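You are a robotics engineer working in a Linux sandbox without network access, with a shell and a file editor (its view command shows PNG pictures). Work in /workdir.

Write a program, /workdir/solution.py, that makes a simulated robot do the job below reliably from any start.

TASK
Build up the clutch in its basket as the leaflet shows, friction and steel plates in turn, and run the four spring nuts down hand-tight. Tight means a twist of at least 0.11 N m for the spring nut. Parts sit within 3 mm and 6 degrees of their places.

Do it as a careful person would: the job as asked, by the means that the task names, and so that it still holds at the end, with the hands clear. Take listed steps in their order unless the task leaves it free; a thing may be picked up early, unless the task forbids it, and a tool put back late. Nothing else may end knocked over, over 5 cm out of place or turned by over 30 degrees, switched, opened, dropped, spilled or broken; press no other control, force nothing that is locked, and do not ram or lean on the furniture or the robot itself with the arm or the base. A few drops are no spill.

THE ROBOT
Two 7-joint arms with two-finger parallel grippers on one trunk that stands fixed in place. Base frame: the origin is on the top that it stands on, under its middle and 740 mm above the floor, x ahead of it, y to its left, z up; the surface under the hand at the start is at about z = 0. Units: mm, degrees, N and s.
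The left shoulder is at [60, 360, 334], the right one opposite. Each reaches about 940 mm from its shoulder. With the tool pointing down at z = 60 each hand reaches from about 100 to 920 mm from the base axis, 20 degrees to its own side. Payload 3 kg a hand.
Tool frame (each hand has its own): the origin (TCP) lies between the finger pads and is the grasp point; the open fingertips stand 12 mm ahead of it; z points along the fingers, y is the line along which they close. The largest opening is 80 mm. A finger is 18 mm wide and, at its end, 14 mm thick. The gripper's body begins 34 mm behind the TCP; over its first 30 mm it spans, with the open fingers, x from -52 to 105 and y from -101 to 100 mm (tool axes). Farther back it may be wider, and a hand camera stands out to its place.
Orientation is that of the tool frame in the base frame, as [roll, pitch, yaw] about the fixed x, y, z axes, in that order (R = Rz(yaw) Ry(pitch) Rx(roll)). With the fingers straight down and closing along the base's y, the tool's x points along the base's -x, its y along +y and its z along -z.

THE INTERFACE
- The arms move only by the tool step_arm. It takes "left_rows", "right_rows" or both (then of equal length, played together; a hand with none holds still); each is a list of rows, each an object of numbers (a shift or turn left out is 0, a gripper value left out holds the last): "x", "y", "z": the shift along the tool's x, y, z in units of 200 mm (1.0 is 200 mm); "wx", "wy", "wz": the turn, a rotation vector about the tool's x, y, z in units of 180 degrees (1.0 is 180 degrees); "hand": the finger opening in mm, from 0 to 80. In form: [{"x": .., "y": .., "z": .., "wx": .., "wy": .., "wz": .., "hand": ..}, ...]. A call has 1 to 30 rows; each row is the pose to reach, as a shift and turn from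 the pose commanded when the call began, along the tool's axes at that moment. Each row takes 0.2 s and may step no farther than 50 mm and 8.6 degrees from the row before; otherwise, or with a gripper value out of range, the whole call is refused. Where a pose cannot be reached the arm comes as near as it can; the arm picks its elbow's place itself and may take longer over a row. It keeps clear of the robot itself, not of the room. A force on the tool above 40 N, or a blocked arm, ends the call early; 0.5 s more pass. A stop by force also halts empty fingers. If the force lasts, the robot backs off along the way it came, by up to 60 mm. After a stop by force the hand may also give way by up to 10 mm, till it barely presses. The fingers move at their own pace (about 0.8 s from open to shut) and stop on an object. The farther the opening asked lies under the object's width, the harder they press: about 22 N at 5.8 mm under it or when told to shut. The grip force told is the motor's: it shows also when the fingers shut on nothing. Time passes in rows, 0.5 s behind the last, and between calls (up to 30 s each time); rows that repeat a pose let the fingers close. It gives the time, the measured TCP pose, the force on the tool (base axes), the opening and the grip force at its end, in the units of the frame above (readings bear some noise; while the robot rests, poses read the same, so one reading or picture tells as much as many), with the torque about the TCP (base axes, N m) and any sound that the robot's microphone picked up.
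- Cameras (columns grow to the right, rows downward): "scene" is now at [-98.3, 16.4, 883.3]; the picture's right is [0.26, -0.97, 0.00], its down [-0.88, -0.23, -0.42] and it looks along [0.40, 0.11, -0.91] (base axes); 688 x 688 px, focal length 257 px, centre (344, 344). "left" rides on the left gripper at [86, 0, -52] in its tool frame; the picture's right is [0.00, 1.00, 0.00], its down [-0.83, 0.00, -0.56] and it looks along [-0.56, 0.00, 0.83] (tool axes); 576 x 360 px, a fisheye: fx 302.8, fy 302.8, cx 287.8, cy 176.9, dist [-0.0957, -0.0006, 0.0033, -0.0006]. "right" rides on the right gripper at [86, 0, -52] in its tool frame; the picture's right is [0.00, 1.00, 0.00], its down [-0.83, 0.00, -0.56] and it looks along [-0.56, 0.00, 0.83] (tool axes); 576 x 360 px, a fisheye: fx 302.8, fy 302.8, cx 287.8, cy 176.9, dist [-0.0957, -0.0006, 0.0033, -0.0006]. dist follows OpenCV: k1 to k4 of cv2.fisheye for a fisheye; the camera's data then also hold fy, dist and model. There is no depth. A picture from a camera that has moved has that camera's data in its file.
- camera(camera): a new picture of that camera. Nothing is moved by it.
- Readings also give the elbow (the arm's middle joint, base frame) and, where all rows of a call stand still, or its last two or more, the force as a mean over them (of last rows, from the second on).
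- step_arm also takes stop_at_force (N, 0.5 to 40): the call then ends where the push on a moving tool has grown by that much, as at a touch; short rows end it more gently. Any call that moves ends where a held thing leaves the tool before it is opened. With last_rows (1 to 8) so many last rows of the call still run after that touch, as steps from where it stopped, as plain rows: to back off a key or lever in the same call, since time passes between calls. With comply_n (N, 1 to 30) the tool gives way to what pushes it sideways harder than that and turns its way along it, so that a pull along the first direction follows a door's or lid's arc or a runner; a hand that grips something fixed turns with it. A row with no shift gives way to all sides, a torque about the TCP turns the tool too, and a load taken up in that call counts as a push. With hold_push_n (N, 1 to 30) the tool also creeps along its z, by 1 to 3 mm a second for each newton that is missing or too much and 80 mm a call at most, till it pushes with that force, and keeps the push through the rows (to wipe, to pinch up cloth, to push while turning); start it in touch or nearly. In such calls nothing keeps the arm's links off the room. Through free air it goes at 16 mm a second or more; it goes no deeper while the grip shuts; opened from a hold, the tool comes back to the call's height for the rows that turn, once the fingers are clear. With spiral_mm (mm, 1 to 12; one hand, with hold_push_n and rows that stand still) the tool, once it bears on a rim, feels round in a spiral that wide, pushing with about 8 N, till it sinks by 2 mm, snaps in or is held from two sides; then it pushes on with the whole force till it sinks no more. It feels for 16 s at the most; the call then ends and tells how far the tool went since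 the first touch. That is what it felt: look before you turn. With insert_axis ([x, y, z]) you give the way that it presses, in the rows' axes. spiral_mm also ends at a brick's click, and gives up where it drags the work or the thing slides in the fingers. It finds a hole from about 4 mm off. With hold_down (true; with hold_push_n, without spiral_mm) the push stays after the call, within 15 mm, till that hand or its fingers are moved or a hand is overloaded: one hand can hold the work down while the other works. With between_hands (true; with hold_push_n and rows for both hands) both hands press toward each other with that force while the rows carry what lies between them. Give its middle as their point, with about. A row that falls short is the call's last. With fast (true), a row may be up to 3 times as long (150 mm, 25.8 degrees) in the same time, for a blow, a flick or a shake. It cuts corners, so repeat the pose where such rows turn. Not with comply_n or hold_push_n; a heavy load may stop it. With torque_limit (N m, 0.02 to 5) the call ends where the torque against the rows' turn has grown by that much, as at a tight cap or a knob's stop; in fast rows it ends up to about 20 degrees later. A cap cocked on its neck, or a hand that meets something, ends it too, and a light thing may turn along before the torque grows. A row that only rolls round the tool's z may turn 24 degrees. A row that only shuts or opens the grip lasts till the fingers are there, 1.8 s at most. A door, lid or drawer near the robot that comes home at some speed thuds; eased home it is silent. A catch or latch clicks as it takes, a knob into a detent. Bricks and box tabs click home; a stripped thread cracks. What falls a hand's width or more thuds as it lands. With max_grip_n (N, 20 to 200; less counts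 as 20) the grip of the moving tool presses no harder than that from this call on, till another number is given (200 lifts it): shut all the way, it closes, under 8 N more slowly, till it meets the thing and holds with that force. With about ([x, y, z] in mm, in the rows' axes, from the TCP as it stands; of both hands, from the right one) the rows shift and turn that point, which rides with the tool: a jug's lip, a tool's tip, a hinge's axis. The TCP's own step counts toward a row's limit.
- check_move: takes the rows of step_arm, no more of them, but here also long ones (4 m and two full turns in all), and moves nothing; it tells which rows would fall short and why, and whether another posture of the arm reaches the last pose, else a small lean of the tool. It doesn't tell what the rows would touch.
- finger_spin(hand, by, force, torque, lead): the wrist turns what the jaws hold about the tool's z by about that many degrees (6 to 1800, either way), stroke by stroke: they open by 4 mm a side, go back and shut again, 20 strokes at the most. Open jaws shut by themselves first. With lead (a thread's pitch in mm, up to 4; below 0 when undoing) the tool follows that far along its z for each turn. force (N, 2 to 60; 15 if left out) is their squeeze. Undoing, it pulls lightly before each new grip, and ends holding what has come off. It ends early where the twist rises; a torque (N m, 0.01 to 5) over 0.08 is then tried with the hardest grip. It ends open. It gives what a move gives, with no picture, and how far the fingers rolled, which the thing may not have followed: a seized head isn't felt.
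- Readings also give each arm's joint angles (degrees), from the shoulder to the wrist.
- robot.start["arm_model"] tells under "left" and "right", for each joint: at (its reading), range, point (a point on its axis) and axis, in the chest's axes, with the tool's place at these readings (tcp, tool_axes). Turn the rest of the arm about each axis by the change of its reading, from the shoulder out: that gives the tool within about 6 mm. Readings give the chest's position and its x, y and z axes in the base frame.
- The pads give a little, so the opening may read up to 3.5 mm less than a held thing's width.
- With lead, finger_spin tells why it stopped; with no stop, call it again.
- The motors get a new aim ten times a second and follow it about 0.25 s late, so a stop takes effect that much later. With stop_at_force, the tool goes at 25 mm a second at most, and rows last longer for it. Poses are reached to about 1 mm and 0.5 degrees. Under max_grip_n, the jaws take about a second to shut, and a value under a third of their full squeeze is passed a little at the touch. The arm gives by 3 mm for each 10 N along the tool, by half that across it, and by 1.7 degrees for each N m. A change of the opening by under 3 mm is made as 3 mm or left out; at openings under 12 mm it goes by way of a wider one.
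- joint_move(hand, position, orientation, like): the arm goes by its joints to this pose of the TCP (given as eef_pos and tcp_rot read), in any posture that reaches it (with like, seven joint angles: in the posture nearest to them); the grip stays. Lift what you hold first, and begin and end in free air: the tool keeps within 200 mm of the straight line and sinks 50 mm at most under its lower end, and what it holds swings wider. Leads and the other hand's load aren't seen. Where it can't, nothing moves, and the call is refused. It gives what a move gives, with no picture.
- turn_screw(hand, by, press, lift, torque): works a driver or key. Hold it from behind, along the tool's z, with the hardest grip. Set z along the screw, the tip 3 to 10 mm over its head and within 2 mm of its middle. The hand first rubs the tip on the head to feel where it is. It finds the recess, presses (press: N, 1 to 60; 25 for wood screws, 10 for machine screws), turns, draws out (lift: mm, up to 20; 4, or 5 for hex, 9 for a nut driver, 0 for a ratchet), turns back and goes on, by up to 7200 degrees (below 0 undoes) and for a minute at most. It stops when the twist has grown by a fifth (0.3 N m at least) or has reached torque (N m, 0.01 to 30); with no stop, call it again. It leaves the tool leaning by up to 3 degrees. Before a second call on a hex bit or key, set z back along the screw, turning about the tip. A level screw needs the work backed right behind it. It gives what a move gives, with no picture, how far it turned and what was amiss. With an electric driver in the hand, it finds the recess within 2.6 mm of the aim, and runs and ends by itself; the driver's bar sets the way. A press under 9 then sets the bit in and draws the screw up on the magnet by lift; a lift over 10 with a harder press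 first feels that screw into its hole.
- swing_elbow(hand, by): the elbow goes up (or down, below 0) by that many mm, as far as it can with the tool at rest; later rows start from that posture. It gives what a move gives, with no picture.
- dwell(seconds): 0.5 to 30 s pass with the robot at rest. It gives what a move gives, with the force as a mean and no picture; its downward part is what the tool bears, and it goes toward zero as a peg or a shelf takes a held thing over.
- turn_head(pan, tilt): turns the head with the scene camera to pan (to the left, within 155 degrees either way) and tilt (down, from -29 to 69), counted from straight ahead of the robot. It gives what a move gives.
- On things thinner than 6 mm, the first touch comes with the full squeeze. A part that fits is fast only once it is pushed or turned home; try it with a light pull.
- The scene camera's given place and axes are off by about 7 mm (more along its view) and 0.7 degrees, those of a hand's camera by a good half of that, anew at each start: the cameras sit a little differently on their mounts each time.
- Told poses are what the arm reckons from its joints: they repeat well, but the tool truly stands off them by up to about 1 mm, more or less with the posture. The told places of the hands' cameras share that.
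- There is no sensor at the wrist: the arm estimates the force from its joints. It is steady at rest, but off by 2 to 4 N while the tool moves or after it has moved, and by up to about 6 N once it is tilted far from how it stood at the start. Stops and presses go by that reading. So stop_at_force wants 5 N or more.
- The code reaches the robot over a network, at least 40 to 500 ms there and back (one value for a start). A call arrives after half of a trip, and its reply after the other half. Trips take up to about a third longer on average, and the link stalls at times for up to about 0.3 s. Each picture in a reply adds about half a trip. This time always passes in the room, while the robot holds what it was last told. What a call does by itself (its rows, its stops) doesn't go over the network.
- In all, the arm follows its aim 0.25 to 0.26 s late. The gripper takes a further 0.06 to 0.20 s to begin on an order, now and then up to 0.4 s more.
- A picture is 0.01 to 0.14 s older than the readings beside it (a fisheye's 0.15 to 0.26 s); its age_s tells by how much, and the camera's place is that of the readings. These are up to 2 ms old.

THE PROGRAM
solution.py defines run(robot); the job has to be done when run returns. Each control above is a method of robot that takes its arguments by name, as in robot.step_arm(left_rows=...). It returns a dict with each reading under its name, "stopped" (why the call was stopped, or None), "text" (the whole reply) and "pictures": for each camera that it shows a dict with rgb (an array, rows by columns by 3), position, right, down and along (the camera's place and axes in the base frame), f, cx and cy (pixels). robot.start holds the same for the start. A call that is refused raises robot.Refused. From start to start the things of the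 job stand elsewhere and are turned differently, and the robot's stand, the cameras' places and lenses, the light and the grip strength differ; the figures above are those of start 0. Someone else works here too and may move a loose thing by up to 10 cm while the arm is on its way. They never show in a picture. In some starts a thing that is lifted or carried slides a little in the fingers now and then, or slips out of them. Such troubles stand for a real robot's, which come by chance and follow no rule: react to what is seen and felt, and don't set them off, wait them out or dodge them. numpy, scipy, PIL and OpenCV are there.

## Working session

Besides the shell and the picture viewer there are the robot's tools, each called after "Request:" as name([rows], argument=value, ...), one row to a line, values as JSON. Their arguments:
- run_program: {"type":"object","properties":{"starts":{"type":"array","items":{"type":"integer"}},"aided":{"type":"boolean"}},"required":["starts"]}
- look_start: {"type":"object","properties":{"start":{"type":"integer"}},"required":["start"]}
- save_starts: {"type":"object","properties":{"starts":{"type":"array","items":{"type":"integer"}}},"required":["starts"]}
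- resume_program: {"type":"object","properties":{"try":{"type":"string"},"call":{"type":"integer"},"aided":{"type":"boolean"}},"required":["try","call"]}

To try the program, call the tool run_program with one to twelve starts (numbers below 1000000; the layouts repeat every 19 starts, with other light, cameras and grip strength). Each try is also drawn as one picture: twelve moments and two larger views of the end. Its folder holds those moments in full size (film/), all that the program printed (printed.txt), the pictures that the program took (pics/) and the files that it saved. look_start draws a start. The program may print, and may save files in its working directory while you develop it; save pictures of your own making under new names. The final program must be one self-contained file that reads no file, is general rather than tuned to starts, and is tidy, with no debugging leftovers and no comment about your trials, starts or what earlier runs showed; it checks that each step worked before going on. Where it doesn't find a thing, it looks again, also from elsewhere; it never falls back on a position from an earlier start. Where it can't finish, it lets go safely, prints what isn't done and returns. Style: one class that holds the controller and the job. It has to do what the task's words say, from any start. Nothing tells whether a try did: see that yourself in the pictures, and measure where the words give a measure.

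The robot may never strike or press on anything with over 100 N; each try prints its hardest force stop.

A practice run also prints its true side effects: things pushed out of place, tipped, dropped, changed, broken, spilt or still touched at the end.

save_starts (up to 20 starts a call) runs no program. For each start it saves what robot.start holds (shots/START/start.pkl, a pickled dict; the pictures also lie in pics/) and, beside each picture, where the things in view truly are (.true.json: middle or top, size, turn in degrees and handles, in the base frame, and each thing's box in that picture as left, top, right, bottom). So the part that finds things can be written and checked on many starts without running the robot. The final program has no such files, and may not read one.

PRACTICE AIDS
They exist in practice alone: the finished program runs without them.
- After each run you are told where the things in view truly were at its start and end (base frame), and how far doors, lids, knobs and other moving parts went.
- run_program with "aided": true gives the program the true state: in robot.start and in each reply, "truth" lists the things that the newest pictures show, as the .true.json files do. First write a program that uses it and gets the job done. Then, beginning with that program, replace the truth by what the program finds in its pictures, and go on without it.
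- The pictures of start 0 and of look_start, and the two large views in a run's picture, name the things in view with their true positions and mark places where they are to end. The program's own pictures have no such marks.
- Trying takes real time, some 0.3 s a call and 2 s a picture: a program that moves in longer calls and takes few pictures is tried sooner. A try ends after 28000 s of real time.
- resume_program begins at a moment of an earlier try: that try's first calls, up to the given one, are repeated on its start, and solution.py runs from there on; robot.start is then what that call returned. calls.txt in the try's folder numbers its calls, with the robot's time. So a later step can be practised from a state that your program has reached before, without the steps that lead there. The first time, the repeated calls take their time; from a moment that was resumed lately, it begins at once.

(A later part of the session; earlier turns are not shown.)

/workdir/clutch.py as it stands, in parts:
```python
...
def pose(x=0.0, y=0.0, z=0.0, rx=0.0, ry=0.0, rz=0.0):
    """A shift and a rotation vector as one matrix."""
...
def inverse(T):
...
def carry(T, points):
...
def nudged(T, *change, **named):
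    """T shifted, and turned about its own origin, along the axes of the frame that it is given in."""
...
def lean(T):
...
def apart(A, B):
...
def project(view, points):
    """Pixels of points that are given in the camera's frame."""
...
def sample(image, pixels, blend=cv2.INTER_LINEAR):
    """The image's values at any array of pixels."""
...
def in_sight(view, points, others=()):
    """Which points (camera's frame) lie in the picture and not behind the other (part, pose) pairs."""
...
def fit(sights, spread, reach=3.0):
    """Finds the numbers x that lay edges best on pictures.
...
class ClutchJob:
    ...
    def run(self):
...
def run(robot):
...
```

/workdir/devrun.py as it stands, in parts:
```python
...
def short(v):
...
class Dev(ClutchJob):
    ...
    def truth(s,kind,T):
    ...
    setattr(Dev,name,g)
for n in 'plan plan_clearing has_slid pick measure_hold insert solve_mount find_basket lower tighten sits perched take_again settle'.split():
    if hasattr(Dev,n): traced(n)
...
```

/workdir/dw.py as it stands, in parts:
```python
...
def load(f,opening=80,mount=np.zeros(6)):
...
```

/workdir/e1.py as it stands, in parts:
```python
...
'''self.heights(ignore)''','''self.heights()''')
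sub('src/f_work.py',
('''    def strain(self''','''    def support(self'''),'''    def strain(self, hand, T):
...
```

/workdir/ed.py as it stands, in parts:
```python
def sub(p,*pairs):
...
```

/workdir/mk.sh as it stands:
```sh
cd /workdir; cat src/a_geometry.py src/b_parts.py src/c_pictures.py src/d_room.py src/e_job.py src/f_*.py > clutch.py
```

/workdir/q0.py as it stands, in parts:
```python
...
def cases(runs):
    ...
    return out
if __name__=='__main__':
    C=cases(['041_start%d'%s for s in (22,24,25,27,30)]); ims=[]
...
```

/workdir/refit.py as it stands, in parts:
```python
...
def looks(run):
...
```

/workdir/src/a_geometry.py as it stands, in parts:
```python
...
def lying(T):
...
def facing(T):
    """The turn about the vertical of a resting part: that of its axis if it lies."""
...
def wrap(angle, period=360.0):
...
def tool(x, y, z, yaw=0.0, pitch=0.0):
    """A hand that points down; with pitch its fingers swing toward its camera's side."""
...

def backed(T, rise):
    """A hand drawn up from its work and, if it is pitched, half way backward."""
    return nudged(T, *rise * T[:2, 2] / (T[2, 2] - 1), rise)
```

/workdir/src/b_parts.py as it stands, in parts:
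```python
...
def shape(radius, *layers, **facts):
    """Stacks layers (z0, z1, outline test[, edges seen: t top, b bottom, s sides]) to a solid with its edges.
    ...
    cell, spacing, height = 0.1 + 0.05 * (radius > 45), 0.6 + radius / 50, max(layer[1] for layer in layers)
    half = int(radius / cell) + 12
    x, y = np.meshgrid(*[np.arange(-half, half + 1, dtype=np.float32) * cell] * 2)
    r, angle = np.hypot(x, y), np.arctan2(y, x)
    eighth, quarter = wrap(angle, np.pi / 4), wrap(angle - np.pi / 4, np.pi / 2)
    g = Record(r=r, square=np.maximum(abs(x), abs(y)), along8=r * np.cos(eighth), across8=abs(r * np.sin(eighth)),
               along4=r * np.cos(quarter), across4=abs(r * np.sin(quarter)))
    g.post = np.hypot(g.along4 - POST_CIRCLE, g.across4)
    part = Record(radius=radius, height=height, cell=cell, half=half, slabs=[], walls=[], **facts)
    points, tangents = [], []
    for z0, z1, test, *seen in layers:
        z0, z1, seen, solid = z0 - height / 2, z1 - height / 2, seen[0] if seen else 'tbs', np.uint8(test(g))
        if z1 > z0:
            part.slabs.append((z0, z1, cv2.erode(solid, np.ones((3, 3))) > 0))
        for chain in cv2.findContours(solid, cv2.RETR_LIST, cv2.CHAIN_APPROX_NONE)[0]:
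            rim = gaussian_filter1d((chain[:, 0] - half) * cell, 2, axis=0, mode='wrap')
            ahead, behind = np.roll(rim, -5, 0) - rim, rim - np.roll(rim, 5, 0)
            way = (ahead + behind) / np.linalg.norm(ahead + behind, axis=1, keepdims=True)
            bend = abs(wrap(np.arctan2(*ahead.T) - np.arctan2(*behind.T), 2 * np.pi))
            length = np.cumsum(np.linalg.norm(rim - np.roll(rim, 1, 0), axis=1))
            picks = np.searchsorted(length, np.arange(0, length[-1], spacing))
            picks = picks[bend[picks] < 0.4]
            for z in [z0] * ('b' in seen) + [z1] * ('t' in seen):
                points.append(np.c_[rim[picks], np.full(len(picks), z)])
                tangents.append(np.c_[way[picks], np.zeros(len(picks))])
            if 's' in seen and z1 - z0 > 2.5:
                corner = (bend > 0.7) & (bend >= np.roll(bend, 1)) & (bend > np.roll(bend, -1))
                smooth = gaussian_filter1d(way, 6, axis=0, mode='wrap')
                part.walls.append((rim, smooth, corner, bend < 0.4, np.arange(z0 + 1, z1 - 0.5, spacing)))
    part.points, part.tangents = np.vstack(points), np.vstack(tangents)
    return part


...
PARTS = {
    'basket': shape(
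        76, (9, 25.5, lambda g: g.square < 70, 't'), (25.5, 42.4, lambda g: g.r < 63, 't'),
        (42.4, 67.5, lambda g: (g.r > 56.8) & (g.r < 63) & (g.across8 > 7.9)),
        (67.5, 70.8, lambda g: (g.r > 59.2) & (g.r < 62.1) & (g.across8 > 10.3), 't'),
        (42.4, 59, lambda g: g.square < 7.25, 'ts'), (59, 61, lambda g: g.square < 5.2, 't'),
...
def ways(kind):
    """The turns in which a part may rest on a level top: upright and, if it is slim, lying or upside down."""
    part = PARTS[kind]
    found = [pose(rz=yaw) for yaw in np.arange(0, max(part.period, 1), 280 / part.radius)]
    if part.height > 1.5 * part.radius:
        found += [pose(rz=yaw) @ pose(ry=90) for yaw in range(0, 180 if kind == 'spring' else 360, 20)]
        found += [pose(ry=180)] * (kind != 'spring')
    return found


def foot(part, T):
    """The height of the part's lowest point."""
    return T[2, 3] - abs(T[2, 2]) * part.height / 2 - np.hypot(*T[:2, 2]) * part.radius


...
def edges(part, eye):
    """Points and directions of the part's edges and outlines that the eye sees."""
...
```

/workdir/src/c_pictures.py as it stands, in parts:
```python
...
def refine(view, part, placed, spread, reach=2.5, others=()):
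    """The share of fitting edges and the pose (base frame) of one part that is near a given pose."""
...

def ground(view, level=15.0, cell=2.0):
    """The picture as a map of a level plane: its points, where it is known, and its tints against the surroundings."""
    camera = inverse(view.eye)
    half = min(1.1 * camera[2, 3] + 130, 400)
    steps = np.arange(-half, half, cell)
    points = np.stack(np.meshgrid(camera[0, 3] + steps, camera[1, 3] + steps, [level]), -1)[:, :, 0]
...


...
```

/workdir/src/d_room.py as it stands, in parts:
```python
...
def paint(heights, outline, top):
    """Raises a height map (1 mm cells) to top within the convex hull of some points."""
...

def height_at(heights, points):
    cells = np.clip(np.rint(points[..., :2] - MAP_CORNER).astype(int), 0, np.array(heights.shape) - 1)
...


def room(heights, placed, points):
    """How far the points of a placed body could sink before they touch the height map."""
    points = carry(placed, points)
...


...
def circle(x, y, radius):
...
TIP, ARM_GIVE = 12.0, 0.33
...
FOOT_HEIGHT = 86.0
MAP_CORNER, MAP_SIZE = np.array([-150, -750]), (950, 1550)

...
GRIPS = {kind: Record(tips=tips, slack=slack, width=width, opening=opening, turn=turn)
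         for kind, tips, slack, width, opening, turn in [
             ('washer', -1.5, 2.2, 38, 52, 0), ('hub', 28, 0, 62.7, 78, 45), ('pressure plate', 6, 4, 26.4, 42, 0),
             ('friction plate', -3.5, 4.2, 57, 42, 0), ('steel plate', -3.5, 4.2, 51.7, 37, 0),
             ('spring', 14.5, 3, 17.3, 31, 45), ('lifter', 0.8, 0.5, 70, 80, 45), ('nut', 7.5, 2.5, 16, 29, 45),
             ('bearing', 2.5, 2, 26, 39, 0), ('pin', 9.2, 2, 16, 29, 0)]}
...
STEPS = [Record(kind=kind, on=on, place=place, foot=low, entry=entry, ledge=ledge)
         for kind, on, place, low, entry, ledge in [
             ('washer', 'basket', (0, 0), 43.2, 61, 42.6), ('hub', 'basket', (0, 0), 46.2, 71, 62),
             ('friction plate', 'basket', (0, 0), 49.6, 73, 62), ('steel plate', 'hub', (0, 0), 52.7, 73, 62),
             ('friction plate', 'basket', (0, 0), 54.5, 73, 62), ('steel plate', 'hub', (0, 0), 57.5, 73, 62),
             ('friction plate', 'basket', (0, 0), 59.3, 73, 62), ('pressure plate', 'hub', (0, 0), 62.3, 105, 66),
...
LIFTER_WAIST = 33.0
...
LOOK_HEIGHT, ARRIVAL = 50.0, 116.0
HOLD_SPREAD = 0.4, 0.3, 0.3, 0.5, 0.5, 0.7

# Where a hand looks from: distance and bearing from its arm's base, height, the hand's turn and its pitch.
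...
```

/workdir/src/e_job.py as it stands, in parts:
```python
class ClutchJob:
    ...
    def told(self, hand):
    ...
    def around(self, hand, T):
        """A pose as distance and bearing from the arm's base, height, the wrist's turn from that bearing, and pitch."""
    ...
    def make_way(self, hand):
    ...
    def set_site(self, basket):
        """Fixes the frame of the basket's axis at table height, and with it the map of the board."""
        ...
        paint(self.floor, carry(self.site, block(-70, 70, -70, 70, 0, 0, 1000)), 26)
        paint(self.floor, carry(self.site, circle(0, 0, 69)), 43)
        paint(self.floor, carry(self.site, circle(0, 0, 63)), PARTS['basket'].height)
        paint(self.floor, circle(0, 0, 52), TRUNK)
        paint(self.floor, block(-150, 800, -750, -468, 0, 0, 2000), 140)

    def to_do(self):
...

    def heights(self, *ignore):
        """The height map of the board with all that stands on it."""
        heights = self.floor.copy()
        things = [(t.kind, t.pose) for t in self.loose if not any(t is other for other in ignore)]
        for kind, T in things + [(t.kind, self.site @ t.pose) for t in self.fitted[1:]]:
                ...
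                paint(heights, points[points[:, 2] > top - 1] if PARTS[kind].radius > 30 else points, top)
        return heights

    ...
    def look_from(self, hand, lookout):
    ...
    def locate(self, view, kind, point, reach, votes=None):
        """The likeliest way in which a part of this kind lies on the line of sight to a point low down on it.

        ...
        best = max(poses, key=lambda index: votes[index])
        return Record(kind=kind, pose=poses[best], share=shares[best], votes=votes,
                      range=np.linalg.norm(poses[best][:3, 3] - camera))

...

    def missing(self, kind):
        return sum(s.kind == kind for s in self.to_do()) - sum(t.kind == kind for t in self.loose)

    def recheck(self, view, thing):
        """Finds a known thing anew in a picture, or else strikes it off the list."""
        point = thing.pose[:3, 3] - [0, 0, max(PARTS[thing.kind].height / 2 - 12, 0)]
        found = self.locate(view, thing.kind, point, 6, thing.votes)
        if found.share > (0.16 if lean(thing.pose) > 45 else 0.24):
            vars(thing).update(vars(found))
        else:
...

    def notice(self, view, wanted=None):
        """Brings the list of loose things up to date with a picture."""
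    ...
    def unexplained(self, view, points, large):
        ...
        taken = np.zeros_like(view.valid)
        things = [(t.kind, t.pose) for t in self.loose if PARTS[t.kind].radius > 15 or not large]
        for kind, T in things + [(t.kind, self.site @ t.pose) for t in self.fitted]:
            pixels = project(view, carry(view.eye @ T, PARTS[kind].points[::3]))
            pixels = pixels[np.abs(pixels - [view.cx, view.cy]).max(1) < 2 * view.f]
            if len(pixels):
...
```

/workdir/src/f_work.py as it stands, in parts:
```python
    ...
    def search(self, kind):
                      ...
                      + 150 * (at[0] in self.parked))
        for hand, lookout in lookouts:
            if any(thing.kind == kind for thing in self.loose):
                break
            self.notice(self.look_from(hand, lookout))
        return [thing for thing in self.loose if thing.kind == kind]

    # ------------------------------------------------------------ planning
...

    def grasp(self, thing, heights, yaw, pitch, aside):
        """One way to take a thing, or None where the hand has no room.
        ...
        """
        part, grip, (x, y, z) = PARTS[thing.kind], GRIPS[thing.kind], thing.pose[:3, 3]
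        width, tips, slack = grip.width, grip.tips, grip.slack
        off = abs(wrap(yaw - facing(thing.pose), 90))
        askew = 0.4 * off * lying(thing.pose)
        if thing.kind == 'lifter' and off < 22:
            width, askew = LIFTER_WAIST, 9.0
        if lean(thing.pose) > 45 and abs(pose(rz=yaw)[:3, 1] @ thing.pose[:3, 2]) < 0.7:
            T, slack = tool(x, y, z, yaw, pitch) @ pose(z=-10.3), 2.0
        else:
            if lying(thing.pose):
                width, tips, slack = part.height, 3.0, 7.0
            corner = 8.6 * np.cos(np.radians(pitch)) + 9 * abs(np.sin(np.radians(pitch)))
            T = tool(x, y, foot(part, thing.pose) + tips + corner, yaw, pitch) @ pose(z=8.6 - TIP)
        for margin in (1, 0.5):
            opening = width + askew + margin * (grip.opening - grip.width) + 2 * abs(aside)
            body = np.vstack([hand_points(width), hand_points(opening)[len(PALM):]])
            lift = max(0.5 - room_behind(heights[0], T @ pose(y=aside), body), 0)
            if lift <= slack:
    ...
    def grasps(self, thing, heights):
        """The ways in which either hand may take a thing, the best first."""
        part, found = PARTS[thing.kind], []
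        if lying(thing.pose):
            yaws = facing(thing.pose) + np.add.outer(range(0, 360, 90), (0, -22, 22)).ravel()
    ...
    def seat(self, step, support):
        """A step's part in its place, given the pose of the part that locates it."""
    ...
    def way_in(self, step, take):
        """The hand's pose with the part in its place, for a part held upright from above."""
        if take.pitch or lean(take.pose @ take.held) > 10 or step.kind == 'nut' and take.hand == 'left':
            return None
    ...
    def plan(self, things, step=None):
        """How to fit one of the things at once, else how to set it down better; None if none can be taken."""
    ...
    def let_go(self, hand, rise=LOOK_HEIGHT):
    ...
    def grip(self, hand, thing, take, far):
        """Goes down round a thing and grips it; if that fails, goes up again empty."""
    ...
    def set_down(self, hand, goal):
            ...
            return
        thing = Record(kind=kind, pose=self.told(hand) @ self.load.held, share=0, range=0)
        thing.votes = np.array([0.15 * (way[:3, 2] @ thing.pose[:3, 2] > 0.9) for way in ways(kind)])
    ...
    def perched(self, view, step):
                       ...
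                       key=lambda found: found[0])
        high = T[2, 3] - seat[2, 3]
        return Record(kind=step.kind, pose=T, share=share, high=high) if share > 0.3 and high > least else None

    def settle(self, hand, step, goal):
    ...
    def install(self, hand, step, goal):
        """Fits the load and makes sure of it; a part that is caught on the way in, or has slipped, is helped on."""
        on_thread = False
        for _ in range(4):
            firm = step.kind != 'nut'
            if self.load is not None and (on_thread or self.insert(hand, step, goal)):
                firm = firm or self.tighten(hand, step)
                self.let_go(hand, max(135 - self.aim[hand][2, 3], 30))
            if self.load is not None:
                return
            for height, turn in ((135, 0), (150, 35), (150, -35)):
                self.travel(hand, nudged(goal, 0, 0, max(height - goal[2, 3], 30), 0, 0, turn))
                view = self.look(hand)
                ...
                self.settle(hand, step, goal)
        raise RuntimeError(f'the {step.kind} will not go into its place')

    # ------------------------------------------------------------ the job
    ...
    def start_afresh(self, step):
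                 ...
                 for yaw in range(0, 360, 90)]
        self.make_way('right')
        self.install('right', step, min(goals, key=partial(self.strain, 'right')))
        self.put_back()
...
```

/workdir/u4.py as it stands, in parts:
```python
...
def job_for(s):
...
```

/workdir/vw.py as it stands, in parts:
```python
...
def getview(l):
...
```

View /workdir/v/a.png

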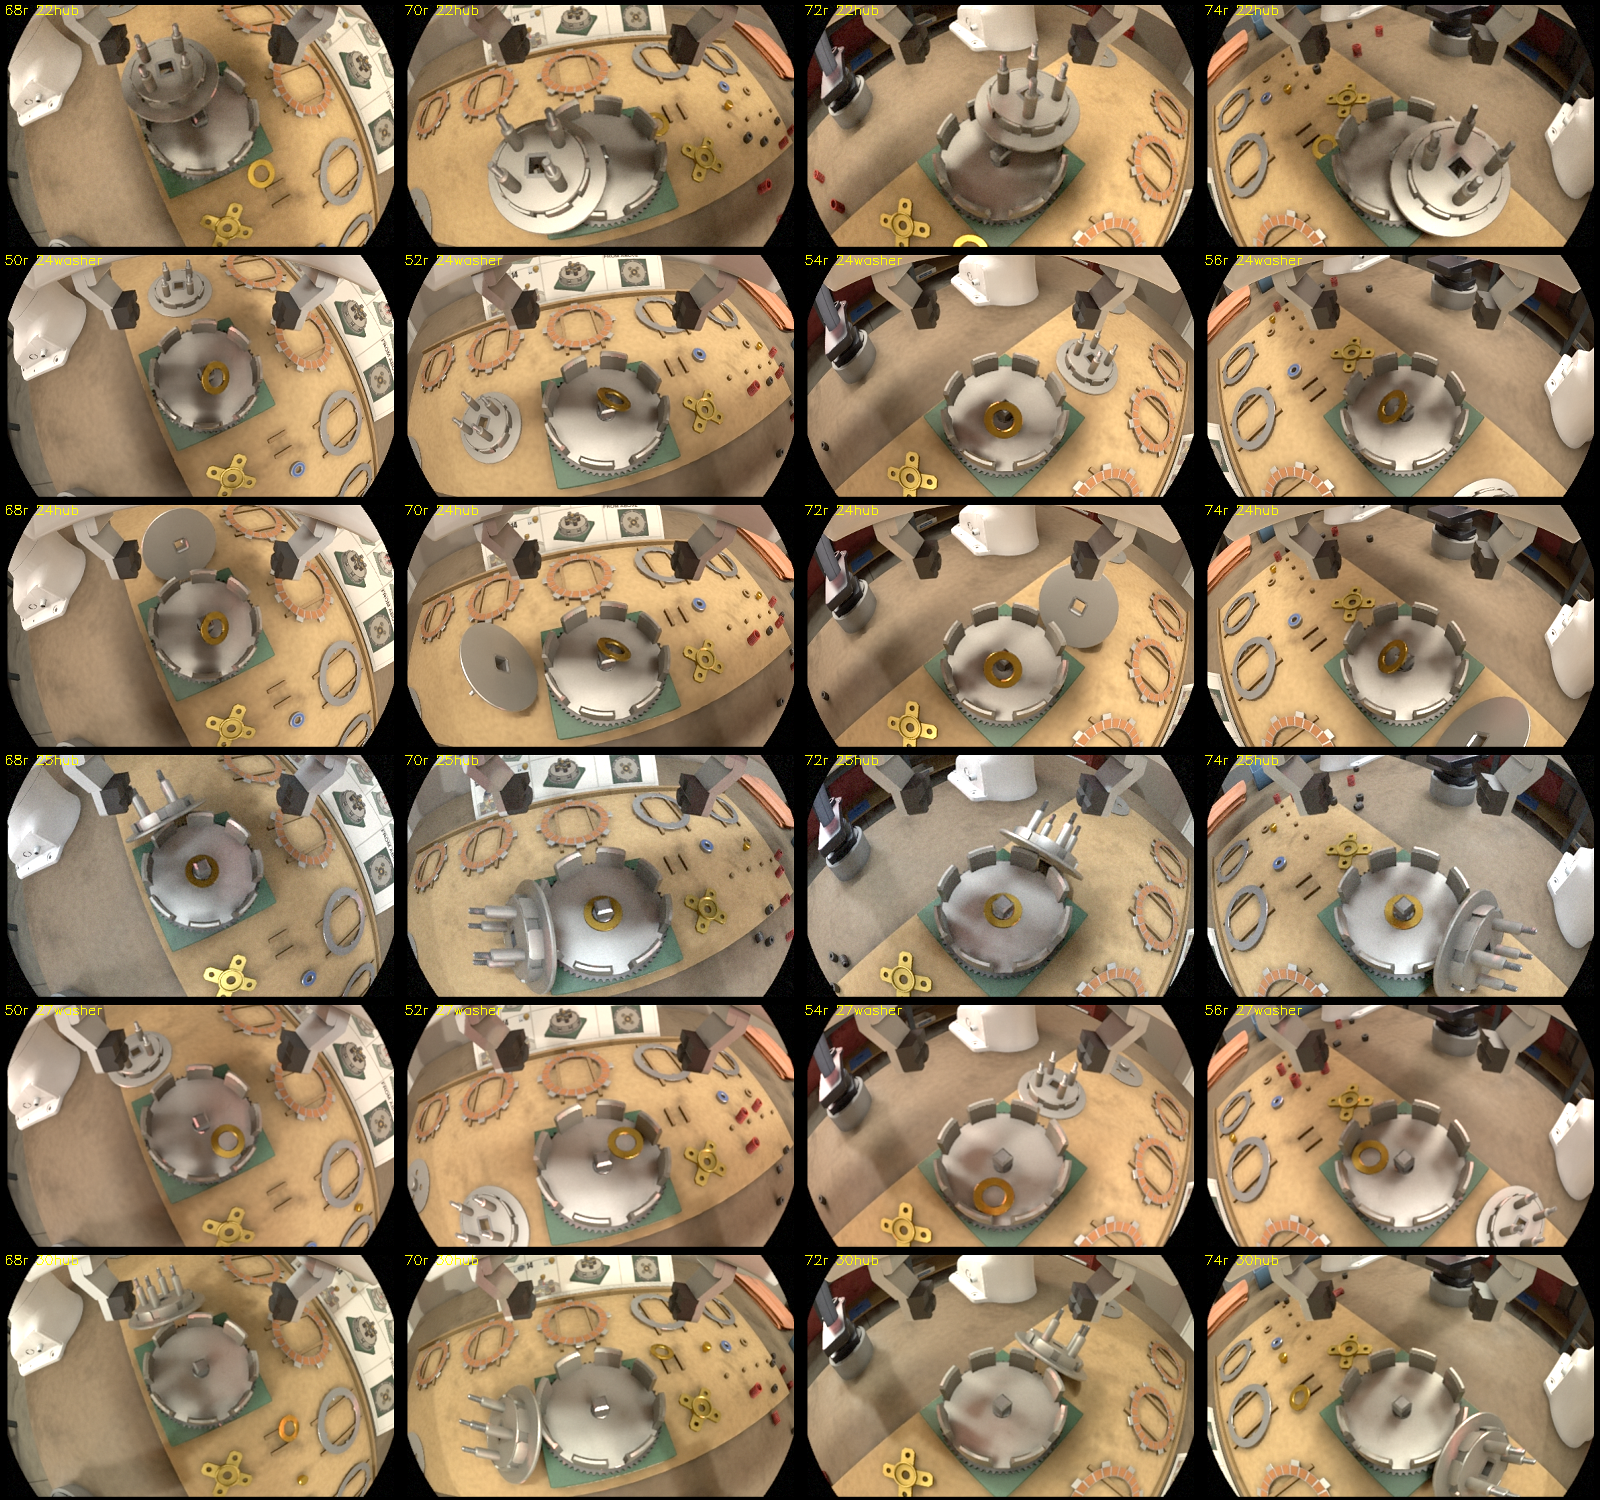

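```bash
cd /workdir; cp -r src src_044; python3 - <<'P'
from ed import sub
sub('src/b_parts.py',
"    points, tangents = [], []\n    for z0, z1, test","    points, tangents, faces, stride = [], [], [], int(0.7 / cell)\n    for z0, z1, test",
"""            part.slabs.append((z0, z1, cv2.erode(solid, np.ones((3, 3))) > 0))
""","""            part.slabs.append((z0, z1, cv2.erode(solid, np.ones((3, 3))) > 0))
            inside = (np.argwhere(solid.T[::stride, ::stride]) * stride - half) * cell
            faces += [np.c_[inside, np.full(len(inside), z)] for z in (z0, z1)]
""",
"    part.points, part.tangents = np.vstack(points), np.vstack(tangents)\n    return part","    part.points, part.tangents, part.faces = np.vstack(points), np.vstack(tangents), np.vstack(faces)\n    return part",
"""def foot(part, T):""","""def leans(part):
    \"\"\"Turns that spread the part's axis evenly over all the leans in which it may be caught, and their spacing.\"\"\"
    spacing, steepest = (15, 180) if part.height > 1.5 * part.radius else (7, 63)
    return [pose(0, 0, 0, *tilt * pose(rz=way)[:2, 0]) for tilt in range(0, steepest + 1, spacing)
            for way in np.arange(0, 359, 360 / max(round(360 * np.sin(np.radians(tilt)) / spacing), 1))], spacing


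def foot(part, T):""")
sub('src/d_room.py',
("def height_at(heights, points):","def room("),
'''def cells(points):
    return tuple(np.moveaxis(np.clip(np.rint(points[..., :2] - MAP_CORNER), 0, MAP_SIZE - 1).astype(int), -1, 0))


def height_at(heights, points):
    return heights[cells(points)]


def rests(part, heights, middle, reach):
    """For each lean of a part, the places within reach of a point in which it could rest so on a height map."""
    (turns, spacing), span, count = leans(part), int(part.radius + part.height / 2) // 2 + 1, int(reach) // 2
    steps = 2.0 * np.arange(-count - span, count + span + 1)
    grid = np.stack(np.meshgrid(middle[0] + steps, middle[1] + steps, indexing='ij'), -1)
    floor, grid = height_at(heights, grid), grid[span:-span, span:-span]
    levels = np.zeros((len(turns), *grid.shape[:2]), np.float32)
    for level, turn in zip(levels, turns):
        body, under = carry(turn, part.faces[::3]), np.full((2 * span + 1,) * 2, np.inf, np.float32)
        np.minimum.at(under, tuple(np.rint(body[:, :2] / 2).astype(int).T + span), body[:, 2])
        for i, j in np.argwhere(under < np.inf):
            np.maximum(level, floor[i:i + len(grid), j:j + len(grid)] - under[i, j], out=level)
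    axes = np.array([turn[:3, 2] for turn in turns])
    for level, turn in zip(levels, turns):
        # At rest, no small change of its lean lets the part sink.
        stable = level < levels[axes @ turn[:3, 2] > np.cos(np.radians(1.5 * spacing))].min(0) + 0.4
        stable &= np.linalg.norm(grid - middle[:2], axis=-1) < reach
        yield turn, np.c_[grid[stable], level[stable]]


''',
"MAP_CORNER, MAP_SIZE = np.array([-150, -750]), (950, 1550)","MAP_CORNER, MAP_SIZE = np.array([-150, -750]), np.array([950, 1550])")
sub('src/e_job.py',
"""circle(0, 0, 69)), 43)
        paint(self.floor, carry(self.site, circle(0, 0, 63)), PARTS['basket'].height)
""","""circle(0, 0, 69)), 42)
""",
("        things = [(t.kind, t.pose) for t in self.loose if not any(t is other for other in ignore)]","        return heights"),
"""        for thing in self.fitted:
            faces = carry(self.site @ thing.pose, PARTS[thing.kind].faces)
            np.maximum.at(heights, cells(faces), np.float32(faces[:, 2]))
        for thing in [t for t in self.loose if not any(t is other for other in ignore)]:
            points = carry(thing.pose, PARTS[thing.kind].points)
            for top in np.unique(np.ceil(points[:, 2])) if PARTS[thing.kind].radius > 30 else [points[:, 2].max()]:
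                paint(heights, points[points[:, 2] > top - 1] if PARTS[thing.kind].radius > 30 else points, top)
""")
P
sh mk.sh; cat > q1.py <<'P'
from q0 import *
from u4 import job_for
def agreement(views, part, placed, shifts, count=50):
    """How well the part's edges lie on the pictures' (which are blurred) after each of the shifts."""
    scores = np.zeros(len(shifts))
    for view in views:
        T = view.eye @ nudged(placed, *np.median(shifts, 0))
        points, tangents = edges(part, inverse(T)[:3, 3])
        points, tangents = (a[::len(points) // count + 1] for a in (points, tangents))
        ends = [np.float32(carry(view.eye @ placed, points + step * tangents)) for step in (0, 0.3)]
        for some in np.array_split(np.arange(len(shifts)), len(shifts) // 1000 + 1):
            here, there = (project(view, end + np.float32(shifts[some] @ view.eye[:3, :3].T)[:, None]) for end in ends)
            (dx, dy), (c, s) = np.moveaxis(there - here, -1, 0), np.moveaxis(sample(view.blurred, here), -1, 0)
            scores[some] += np.mean(((dy * dy - dx * dx) * c - 2 * dx * dy * s) / (dx * dx + dy * dy + 1e-9), 1)
    return scores / len(views)
def seek(j,views,kind,K=20):
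    part=PARTS[kind]; t0=time.process_time()
    solids=[(PARTS[t.kind],j.site@t.pose) for t in j.fitted]
    for v in views:
        clean=np.ones(v.valid.shape,np.float32)
        for p,T in solids:
            P=carry(v.eye@T,edges(p,inverse(v.eye@T)[:3,3])[0]); P=P[in_sight(v,P,[(o,v.eye@t) for o,t in solids if t is not T])]
            for q in project(v,P): cv2.circle(clean,tuple(np.int32(np.rint(q))),2,MASK,-1)
        v.blurred=cv2.GaussianBlur(v.grain*clean[...,None],(0,0),BLUR)
    offers=[]; n=0
    for turn,places in rests(part,j.heights(),j.site[:3,3],95+1.2*part.radius):
        if len(places):
            sc=agreement(views,part,turn,places); n+=len(places)
            offers+=[(sc[i],nudged(turn,*places[i])) for i in np.argsort(-sc)[:40]]
    t1=time.process_time(); best=[]
    for sc,T in sorted(offers,key=lambda o:-o[0]):
        if len(best)<K and all(apart(T,b)>5 or T[:3,2]@b[:3,2]<0.95 for _,b in best): best.append((sc,T))
    out=[]
    for sc,T in best:
        T=max((T@w for w in ways(kind) if lean(w)<1),key=lambda T:agreement(views,part,T,np.zeros((1,3)),200)[0])
        for reach in (6,3):
            sights=[(v,part,lambda x,v=v:v.eye@nudged(T,*x),[(o,v.eye@t) for o,t in solids]) for v in views]
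            x,sh=fit(sights,(2,2,2,4,4,4),reach); T=nudged(T,*x)
        out.append((np.mean(sh),sc,T,sh))
    return out,n,t1-t0,time.process_time()-t1
MASK,BLUR=0.3,1.5
def setup(c):
    l=c.looks[0]; j=job_for(int(c.run.split('start')[1])); j.set_site(l['site']); j.fitted=l['fitted']; j.loose=[t for t in l['loose'] if t.kind!=c.kind or apart(t.pose,j.site)>150]
    return j,[getview(l) for l in c.looks]
if __name__=='__main__':
  for c in cases(sys.argv[2:]):
    if c.kind not in sys.argv[1].split(',') or not c.truth: continue
    j,views=setup(c); out,n,ta,tb=seek(j,views,c.kind); p=np.array(c.truth[0][0])
    d=[np.linalg.norm(o[2][:3,3]-p) for o in out]; k=int(np.argmax([o[0] for o in out])); good=[i for i,e in enumerate(d) if e<5]
    print(c.run[-2:],c.kind,c.truth[0],'n',n,'%.0f+%.0f s'%(ta,tb),'| best #%d %.2f err %.1f lean %.0f'%(k,out[k][0],d[k],lean(out[k][2])),out[k][3],'first good',good[:1],'s1 %.2f'%out[k][1],'false %.2f'%max([o[0] for o,e in zip(out,d) if e>8],default=0),flush=True)
P
(python3 q1.py hub runs/../runs/041_start2[0-9] 2>&1 | tail -1) ; R=$(cd runs; ls -d 041_start*); python3 q1.py hub $R > o1.txt & python3 q1.py washer $R > o2.txt; wait; cat o1.txt o2.txt
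```

```text
FileNotFoundError: [Errno 2] No such file or directory: 'runs/runs/../runs/041_start20/looks.pkl'
20 hub ([279.0, 159.0, 101.0], 180.0, 0) n 540215 18+10 s | best #1 0.34 err 0.8 lean 0 [0.36 0.31 0.37 0.31] first good [0] s1 0.14 false 0.08
21 hub ([289.0, 167.0, 101.0], -105.0, 0) n 541348 18+9 s | best #2 0.36 err 1.0 lean 0 [0.33 0.37 0.36 0.39] first good [0] s1 0.12 false 0.13
22 hub ([268.0, 183.0, 101.0], 173.0, 0) n 540180 18+10 s | best #7 0.38 err 1.4 lean 0 [0.37 0.38 0.39 0.38] first good [0] s1 0.10 false 0.12
23 hub ([284.0, 182.0, 101.0], 89.0, 0) n 540765 17+9 s | best #2 0.38 err 1.7 lean 0 [0.35 0.36 0.41 0.42] first good [0] s1 0.12 false 0.12
24 hub ([295.0, 268.0, 42.0], 97.0, 121) n 541709 17+9 s | best #18 0.18 err 54.9 lean 59 [0.16 0.23 0.18 0.18] first good [] s1 0.08 false 0.18
25 hub ([265.0, 228.0, 70.0], 84.0, 54) n 540167 17+8 s | best #0 0.35 err 0.9 lean 54 [0.39 0.34 0.36 0.29] first good [0] s1 0.18 false 0.15
26 hub ([238.0, 226.0, 71.0], -92.0, 59) n 541626 17+8 s | best #5 0.35 err 1.3 lean 59 [0.35 0.36 0.35 0.34] first good [0] s1 0.12 false 0.17
27 hub ([259.0, 235.0, 68.0], -89.0, 44) n 540367 18+9 s | best #2 0.33 err 0.4 lean 44 [0.36 0.3  0.38 0.28] first good [0] s1 0.14 false 0.10
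28 hub ([277.0, 231.0, 70.0], 66.0, 50) n 540001 19+9 s | best #8 0.33 err 1.7 lean 50 [0.33 0.34 0.35 0.3 ] first good [0] s1 0.10 false 0.14
29 hub ([256.0, 243.0, 66.0], 95.0, 39) n 542130 16+9 s | best #5 0.30 err 2.1 lean 39 [0.33 0.29 0.31 0.28] first good [0] s1 0.10 false 0.11
30 hub ([273.0, 246.0, 65.0], 17.0, 38) n 541494 17+9 s | best #11 0.32 err 1.4 lean 38 [0.36 0.27 0.36 0.28] first good [0] s1 0.10 false 0.12
31 hub ([282.0, 130.0, 75.0], 91.0, 0) n 541330 16+9 s | best #1 0.33 err 1.2 lean 0 [0.27 0.31 0.35 0.37] first good [1] s1 0.11 false 0.16
20 washer ([317.0, 18.0, 15.0], 88.0, 166) n 150580 3+2 s | best #18 0.70 err 1.0 lean 14 [0.74 0.61 0.93 0.53] first good [0] s1 0.25 false 0.22
21 washer ([332.0, 37.0, 14.0], -87.0, 12) n 150938 3+2 s | best #10 0.65 err 1.9 lean 15 [0.57 0.42 0.81 0.8 ] first good [0] s1 0.34 false 0.22
22 washer ([329.0, 41.0, 11.0], -90.0, 0) n 151643 4+2 s | best #17 0.51 err 1.5 lean 1 [0.6  0.33 0.63 0.48] first good [0] s1 0.22 false 0.24
23 washer ([329.0, 38.0, 14.0], -90.0, 11) n 144949 3+2 s | best #12 0.54 err 2.1 lean 13 [0.52 0.39 0.57 0.68] first good [0] s1 0.22 false 0.33
24 washer ([290.0, 120.0, 56.0], -98.0, 38) n 151091 4+2 s | best #9 0.49 err 1.7 lean 40 [0.57 0.37 0.64 0.39] first good [0] s1 0.32 false 0.22
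25 washer ([282.0, 130.0, 45.0], -91.0, 0) n 146047 3+2 s | best #0 0.74 err 2.1 lean 0 [0.75 0.72 0.76 0.71] first good [0] s1 0.53 false 0.27
26 washer ([252.0, 99.0, 45.0], -93.0, 0) n 150850 3+2 s | best #11 0.60 err 1.8 lean 2 [0.58 0.58 0.65 0.59] first good [0] s1 0.26 false 0.25
27 washer ([301.0, 100.0, 45.0], 139.0, 180) n 153130 4+2 s | best #2 0.60 err 1.6 lean 2 [0.58 0.61 0.63 0.57] first good [0] s1 0.37 false 0.22
28 washer ([281.0, 133.0, 56.0], 114.0, 38) n 152376 4+2 s | best #9 0.47 err 1.1 lean 40 [0.4  0.5  0.46 0.5 ] first good [0] s1 0.27 false 0.24
29 washer ([317.0, 123.0, 45.0], 79.0, 180) n 148849 4+2 s | best #0 0.68 err 2.7 lean 1 [0.66 0.7  0.68 0.69] first good [0] s1 0.59 false 0.23
30 washer ([363.0, 13.0, 15.0], -176.0, 13) n 148925 3+2 s | best #18 0.27 err 258.9 lean 60 [0.53 0.12 0.35 0.07] first good [] s1 0.23 false 0.27
31 washer ([305.0, -2.0, 11.0], 81.0, 180) n 145630 3+2 s | best #0 0.33 err 237.7 lean 57 [0.07 0.04 0.62 0.57] first good [] s1 0.23 false 0.33
```

```bash
cd /workdir; python3 - <<'P'
from ed import sub
sub('src/a_geometry.py',
("def backed(T, rise):","    return nudged(T, *rise"),
'''def backed(T, rise):
    """A hand drawn back from its work till it is rise higher; a pitched one goes half way between back and up."""
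    up = [0, 0, 1] - T[2, 1] * T[:3, 1]
    way = up / np.linalg.norm(up) - T[:3, 2]
''',
"    return nudged(T, *rise * T[:2, 2] / (T[2, 2] - 1), rise)","    return nudged(T, *way * rise / way[2])")
sub('src/b_parts.py',
"""    part = Record(radius=radius, height=height, cell=cell, half=half, slabs=[], walls=[], **facts)
""","""    part = Record(radius=radius, height=height, slim=height > 1.5 * radius, cell=cell, half=half, slabs=[], walls=[],
                  **facts)
""",
"    if part.height > 1.5 * part.radius:\n","    if part.slim:\n",
"(15, 180) if part.height > 1.5 * part.radius else","(15, 180) if part.slim else",
"""def foot(part, T):""",'''def levelled(part, T):
    """The pose of a leaning part once it is set straight: upright or, if it is slim, in the nearest of its ways."""
    hinge = pose(rz=np.degrees(np.arctan2(T[1, 2], T[0, 2])))[:3, 1]
    return nudged(T, 0, 0, 0, *-hinge * wrap(lean(T), 90 if part.slim else 360))


def foot(part, T):''')
sub('src/c_pictures.py',
"def ground(view, level",'''def agreement(views, part, placed, shifts, count):
    """How well some count of the part's edges lie on the blurred edges of the pictures, after each of the shifts."""
    scores = np.zeros(len(shifts))
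    for view in views:
        points, tangents = edges(part, inverse(view.eye @ nudged(placed, *np.median(shifts, 0)))[:3, 3])
        ends = [np.float32(carry(view.eye @ placed, points + step * tangents)[::len(points) // count + 1])
                for step in (0, 0.3)]
        for some in np.array_split(np.arange(len(shifts)), len(shifts) // 1000 + 1):
            here, there = (project(view, end + np.float32(shifts[some] @ view.eye[:3, :3].T)[:, None]) for end in ends)
            (dx, dy), (cos, sin) = np.moveaxis(there - here, -1, 0), np.moveaxis(sample(view.blurred, here), -1, 0)
            scores[some] += np.mean(((dy * dy - dx * dx) * cos - 2 * dx * dy * sin) / (dx * dx + dy * dy + 1e-9), 1)
    return scores


def seek(views, kind, poses, others):
    """The share of fitting edges and the pose of a part that several pictures show among other (part, pose) pairs.

    poses: the turns in which it may be, each with its places.
    """
    part, offers, starts, found = PARTS[kind], [], [], []
    for view in views:
        news = np.ones(view.valid.shape, np.float32)
        for other, T in others:
            points = carry(view.eye @ T, edges(other, inverse(view.eye @ T)[:3, 3])[0])
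            for pixel in project(view, points[in_sight(view, points, [(o, view.eye @ U) for o, U in others])]):
                cv2.circle(news, np.rint(pixel).astype(int), 2, 0.3, -1)
        view.blurred = cv2.GaussianBlur(view.grain * news[..., None], (0, 0), 1.5)
    for turn, places in poses:
        scores = agreement(views, part, turn, places, 50)
        offers += [(scores[i], nudged(turn, *places[i])) for i in np.argsort(-scores)[:40]]
    for _, T in sorted(offers, key=lambda offer: -offer[0]):
        if len(starts) < 24 and all(apart(T, other) > 5 or T[:3, 2] @ other[:3, 2] < 0.95 for other in starts):
            starts.append(T)
    for T in starts:
        T = max((T @ way for way in ways(kind) if lean(way) < 1),
                key=lambda T: agreement(views, part, T, np.zeros((1, 3)), 200)[0])
        for reach in (6, 3):
            x, shares = fit([(view, part, lambda x, eye=view.eye: eye @ nudged(T, *x),
                              [(other, view.eye @ U) for other, U in others]) for view in views], SEEK_SPREAD, reach)
            T = nudged(T, *x)
        found.append((np.sort(shares)[1], T))
    return max(found, key=lambda one: one[0])


def ground(view, level''')
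sub('src/d_room.py',
"        yield turn, np.c_[grid[stable], level[stable]]","        if stable.any():\n            yield turn, np.c_[grid[stable], level[stable]]",
"HOLD_SPREAD = 0.4, 0.3, 0.3, 0.5, 0.5, 0.7\n","HOLD_SPREAD, SEEK_SPREAD = (0.4, 0.3, 0.3, 0.5, 0.5, 0.7), (2, 2, 2, 4, 4, 4)\n")
sub('src/e_job.py',
"""        return Record(kind=kind, pose=poses[best], share=shares[best], votes=votes,
""","""        return Record(kind=kind, pose=poses[best], share=shares[best], votes=votes, stray=False,
""",
("        point = thing.pose[:3, 3] - [0, 0, max(","            vars(thing).update"),
"""        part = PARTS[thing.kind]
        if thing.stray:
            share, T = refine(view, part, thing.pose, (0.7, 0.7, 0.7, 1, 1, 1), 3, self.solids())
            found = Record(share=share, pose=T)
        else:
            point = thing.pose[:3, 3] - [0, 0, max(part.height / 2 - 12, 0)]
            found = self.locate(view, thing.kind, point, 6, thing.votes)
        if found.share > (0.16 if lean(thing.pose) > 45 or thing.stray else 0.24):
""",
"""    def heights(self, *ignore):""","""    def solids(self):
        return [(PARTS[thing.kind], self.site @ thing.pose) for thing in self.fitted]

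    def heights(self, *ignore):""",
"""        for thing in self.fitted:
            faces = carry(self.site @ thing.pose, PARTS[thing.kind].faces)
""","""        for part, T in self.solids():
            faces = carry(T, part.faces)
""",
"""        things = [(t.kind, t.pose) for t in self.loose if PARTS[t.kind].radius > 15 or not large]
        for kind, T in things + [(t.kind, self.site @ t.pose) for t in self.fitted]:
            pixels = project(view, carry(view.eye @ T, PARTS[kind].points[::3]))
""","""        things = [(PARTS[t.kind], t.pose) for t in self.loose if PARTS[t.kind].radius > 15 or not large]
        for part, T in things + self.solids():
            pixels = project(view, carry(view.eye @ T, part.points[::3]))
""")
sub('src/f_work.py',
"""        for hand, lookout in lookouts:
            if any(thing.kind == kind for thing in self.loose):
                break
            self.notice(self.look_from(hand, lookout))
        return [thing for thing in self.loose if thing.kind == kind]
""","""        if not self.listed(kind) and apart(near, self.site) < 80 + PARTS[kind].radius:
            self.find_stray(kind)
        for hand, lookout in lookouts:
            if not self.listed(kind):
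                self.notice(self.look_from(hand, lookout))
        return self.listed(kind)

    def find_stray(self, kind, seat=None):
        \"\"\"Looks for a part that has fallen on or against the assembly; lists it, unless it is right over the seat.\"\"\"
        part, reach, (distance, bearing, *_) = PARTS[kind], 95 + 1.2 * PARTS[kind].radius, self.around('right', self.site)
        self.loose = [t for t in self.loose if t.kind != kind or apart(t.pose, self.site) > reach]
        if self.missing(kind) <= 0:
            return False
        views = [self.look_from('right', (max(distance, 350), bearing, 185, turn, pitch))
                 for turn, pitch in ((0, 20), (-80, 0), (70, 0), (160, 0))]
        share, T = seek(views, kind, rests(part, self.heights(), self.site[:3, 3], reach), self.solids())
        if share < 0.25 or seat is not None and apart(T, seat) < 5 and lean(T) < 15:
            return False
        self.loose = [t for t in self.loose if apart(t.pose, T) > part.radius or t.pose[2, 3] < foot(part, T)]
        self.loose.append(Record(kind=kind, pose=T, range=0, stray=True))
        return True
""",
("        part, grip, (x, y, z) = PARTS[thing.kind], GRIPS[thing.kind], thing.pose[:3, 3]","        for margin in (1, 0.5)"),
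"""        part, grip, (x, y, z) = PARTS[thing.kind], GRIPS[thing.kind], thing.pose[:3, 3]
        width, tips, slack, level = grip.width, grip.tips, grip.slack, self.level(thing)
        off = abs(wrap(yaw - facing(level), 90))
        askew = 0.4 * off * lying(level)
        if thing.kind == 'lifter' and off < 22:
            width, askew = LIFTER_WAIST, 9.0
        if lean(level) > 45 and abs(pose(rz=yaw)[:3, 1] @ level[:3, 2]) < 0.7:
            T, slack = tool(x, y, z, yaw, pitch) @ pose(z=-10.3), 2.0
        else:
            if lying(level):
                width, tips, slack = part.height, 3.0, 7.0
            corner = 8.6 * np.cos(np.radians(pitch)) + 9 * abs(np.sin(np.radians(pitch)))
            T = tool(x, y, foot(part, level) + tips + corner, yaw, pitch) @ pose(z=8.6 - TIP)
        T = thing.pose @ inverse(level) @ T
        if lean(T) < 115:
            return None
""",
"""    def grasp(self, thing, heights""","""    def level(self, thing):
        \"\"\"The pose that a thing's grasps are laid out on; the hand then leans with the thing.\"\"\"
        return levelled(PARTS[thing.kind], thing.pose) if thing.stray else thing.pose

    def grasp(self, thing, heights""",
("        part, found = PARTS[thing.kind], []\n        if lying(thing.pose):","        steepest = "),
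"""        part, level, found = PARTS[thing.kind], self.level(thing), []
        if lying(level):
            yaws = facing(level) + np.add.outer(range(0, 360, 90), (0, -22, 22)).ravel()
        else:
            spacing = 45 if thing.kind == 'lifter' else part.period or 15
            yaws = facing(level) + GRIPS[thing.kind].turn + np.arange(0, 360, spacing)
""",
"if take.pitch or lean(take.pose @ take.held) > 10 or","if lean(take.held) < 174 or",
"thing = Record(kind=kind, pose=self.told(hand) @ self.load.held, share=0, range=0)","thing = Record(kind=kind, pose=self.told(hand) @ self.load.held, range=0, stray=False)",
"""        high = T[2, 3] - seat[2, 3]
        return Record(kind=step.kind, pose=T, share=share, high=high) if share > 0.3 and high > least else None
""","""        high, near = T[2, 3] - seat[2, 3], apart(T, seat) < 3 + part.radius / 8
        return Record(kind=step.kind, pose=T, high=high) if share > 0.3 and high > least and near else None
""",
"""                self.let_go(hand, max(135 - self.aim[hand][2, 3], 30))
            if self.load is not None:
                return
""","""                self.let_go(hand, max(135 - self.aim[hand][2, 3], 30))
            elif self.load is not None or self.find_stray(step.kind, goal):
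                return
            self.make_way(hand)
""",
"""            else:
                return
            on_thread""","""            else:
                self.find_stray(step.kind)
                return
            on_thread""",
"""        raise RuntimeError(f'the {step.kind} will not go into its place')
""","",
"        self.make_way('right')\n        self.install('right'","        self.install('right'")
sub('src/e_job.py',"""    def missing(self, kind):
        return sum(s.kind == kind for s in self.to_do()) - sum(t.kind == kind for t in self.loose)
""","""    def listed(self, kind):
        return [thing for thing in self.loose if thing.kind == kind]

    def missing(self, kind):
        return sum(step.kind == kind for step in self.to_do()) - len(self.listed(kind))
""")
P
sh mk.sh; sed -i "s/perched take_again settle'/perched take_again settle find_stray'/" devrun.py
cat > q2.py <<'P'
from q0 import *
from u4 import job_for
from devrun import short
import os
def setup(c):
    l=c.looks[0]; j=job_for(int(c.run.split('start')[1])); j.set_site(l['site']); j.fitted=l['fitted']; j.loose=[t for t in l['loose'] if t.kind!=c.kind or apart(t.pose,j.site)>170]
    for t in j.loose: t.stray=False
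    j.make_way=lambda h:None; j.can_reach=lambda *a:True
    return j,[getview(l) for l in c.looks]
if __name__=='__main__':
  for c in cases(sys.argv[2:]):
    if c.kind not in sys.argv[1].split(',') or not c.truth: continue
    j,views=setup(c); f='v/seek_%s_%d.pkl'%(c.run,c.looks[0]['n']); part=PARTS[c.kind]; t0=time.process_time()
    if not os.path.exists(f) or os.environ.get('NEW'): pickle.dump(seek(views,c.kind,rests(part,j.heights(),j.site[:3,3],95+1.2*part.radius),j.solids()),open(f,'wb'))
    share,T=pickle.load(open(f,'rb')); tr=min(c.truth,key=lambda t:np.linalg.norm(t[0]-T[:3,3])); err=np.linalg.norm(tr[0]-T[:3,3])
    th=Record(kind=c.kind,pose=T,stray=True,range=0); j.loose.append(th); st=[s for s in STEPS if s.kind==c.kind][0]; t1=time.process_time()
    p=j.plan([th],st) if err<6 else None
    print(c.run[-2:],c.kind,tr,'%.0fs share %.2f err %.1f lean %.0f'%(t1-t0,share,err,lean(T)),'->',p and '%s %s pitch %d cost %.0f op %.0f %s'%(p.hand,p.aim,p.pitch,p.cost,p.opening,short(p.pose)),flush=True)
P
R=$(cd runs; ls -d 041_start*); python3 q2.py hub $R > o1.txt 2>&1 & python3 q2.py washer $R > o2.txt 2>&1; wait; cat o1.txt o2.txt
```

```text
20 hub ([279.0, 159.0, 101.0], 180.0, 0) 29s share 0.31 err 0.8 lean 0 -> right fit pitch 0 cost 1 op 78 <279.2 159.2 111.0 yaw 135.0 tilt 0.3>
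21 hub ([289.0, 167.0, 101.0], -105.0, 0) 30s share 0.36 err 1.0 lean 0 -> right fit pitch 0 cost 0 op 78 <288.4 166.5 111.2 yaw 120.0 tilt 0.2>
22 hub ([268.0, 183.0, 101.0], 173.0, 0) 30s share 0.38 err 1.4 lean 0 -> right fit pitch 0 cost 0 op 78 <268.7 181.9 111.3 yaw 127.5 tilt 0.1>
23 hub ([284.0, 182.0, 101.0], 89.0, 0) 29s share 0.36 err 1.7 lean 0 -> right fit pitch 0 cost 1 op 78 <282.3 182.2 111.4 yaw 134.3 tilt 0.2>
24 hub ([295.0, 268.0, 42.0], 97.0, 121) 28s share 0.18 err 54.9 lean 59 -> None
25 hub ([265.0, 228.0, 70.0], 84.0, 54) 28s share 0.34 err 0.9 lean 54 -> right stand pitch -33 cost 24 op 78 <264.92 238.09 78.42 yaw 121.8 lean 147.6 ax -0.27 -0.46>
26 hub ([238.0, 226.0, 71.0], -92.0, 59) 28s share 0.36 err 1.3 lean 59 -> right stand pitch -33 cost 30 op 78 <240.78 237.89 79.18 yaw 114.6 lean 139.6 ax -0.41 -0.50>
27 hub ([259.0, 235.0, 68.0], -89.0, 44) 27s share 0.30 err 0.4 lean 44 -> right fit pitch 0 cost 24 op 78 <257.36 242.48 75.27 yaw 130.3 lean 135.5 ax 0.14 -0.69>
28 hub ([277.0, 231.0, 70.0], 66.0, 50) 26s share 0.33 err 1.7 lean 50 -> right stand pitch -33 cost 15 op 78 <279.33 240.91 79.29 yaw 109.4 lean 154.6 ax -0.26 -0.34>
29 hub ([256.0, 243.0, 66.0], 95.0, 39) 28s share 0.29 err 2.1 lean 39 -> right fit pitch 0 cost 19 op 78 <254.86 251.64 74.55 yaw 135.0 lean 140.7 ax 0.15 -0.61>
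30 hub ([273.0, 246.0, 65.0], 17.0, 38) 28s share 0.28 err 1.3 lean 39 -> right stand pitch -20 cost 9 op 78 <273.7 253.2 76.5 yaw 70.8 tilt 21.6>
31 hub ([282.0, 130.0, 75.0], 91.0, 0) 30s share 0.31 err 1.2 lean 0 -> right fit pitch 0 cost 1 op 78 <282.6 131.1 85.7 yaw 135.6 tilt 0.3>
20 washer ([317.0, 18.0, 15.0], 88.0, 166) 5s share 0.61 err 1.0 lean 14 -> right stand pitch -28 cost 67 op 45 <316.4 16.9 28.2 yaw 152.7 tilt 18.1>
21 washer ([332.0, 37.0, 14.0], -87.0, 12) 5s share 0.58 err 1.9 lean 14 -> right stand pitch -20 cost 13 op 52 <331.0 37.6 25.6 yaw 101.8 tilt 8.2>
22 washer ([329.0, 41.0, 11.0], -90.0, 0) 5s share 0.48 err 1.5 lean 1 -> None
23 washer ([329.0, 38.0, 14.0], -90.0, 11) 5s share 0.52 err 2.1 lean 12 -> left stand pitch 30 cost 26 op 52 <327.2 38.6 26.0 yaw -88.0 tilt 18.0>
24 washer ([290.0, 120.0, 56.0], -98.0, 38) 5s share 0.39 err 1.7 lean 40 -> right stand pitch 30 cost 36 op 52 <292.5 116.0 65.9 yaw 117.2 tilt 11.6>
25 washer ([282.0, 130.0, 45.0], -91.0, 0) 5s share 0.72 err 2.1 lean 0 -> None
26 washer ([252.0, 99.0, 45.0], -93.0, 0) 5s share 0.58 err 1.8 lean 2 -> None
27 washer ([301.0, 100.0, 45.0], 139.0, 180) 6s share 0.58 err 1.6 lean 2 -> None
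28 washer ([281.0, 133.0, 56.0], 114.0, 38) 5s share 0.46 err 1.1 lean 40 -> right stand pitch -20 cost 20 op 52 <279.8 139.1 64.7 yaw 116.9 tilt 20.2>
29 washer ([317.0, 123.0, 45.0], 79.0, 180) 6s share 0.68 err 2.7 lean 1 -> None
30 washer ([363.0, 13.0, 15.0], -176.0, 13) 6s share 0.21 err 260.6 lean 60 -> None
31 washer ([305.0, -2.0, 11.0], 81.0, 180) 5s share 0.15 err 49.5 lean 69 -> None
```

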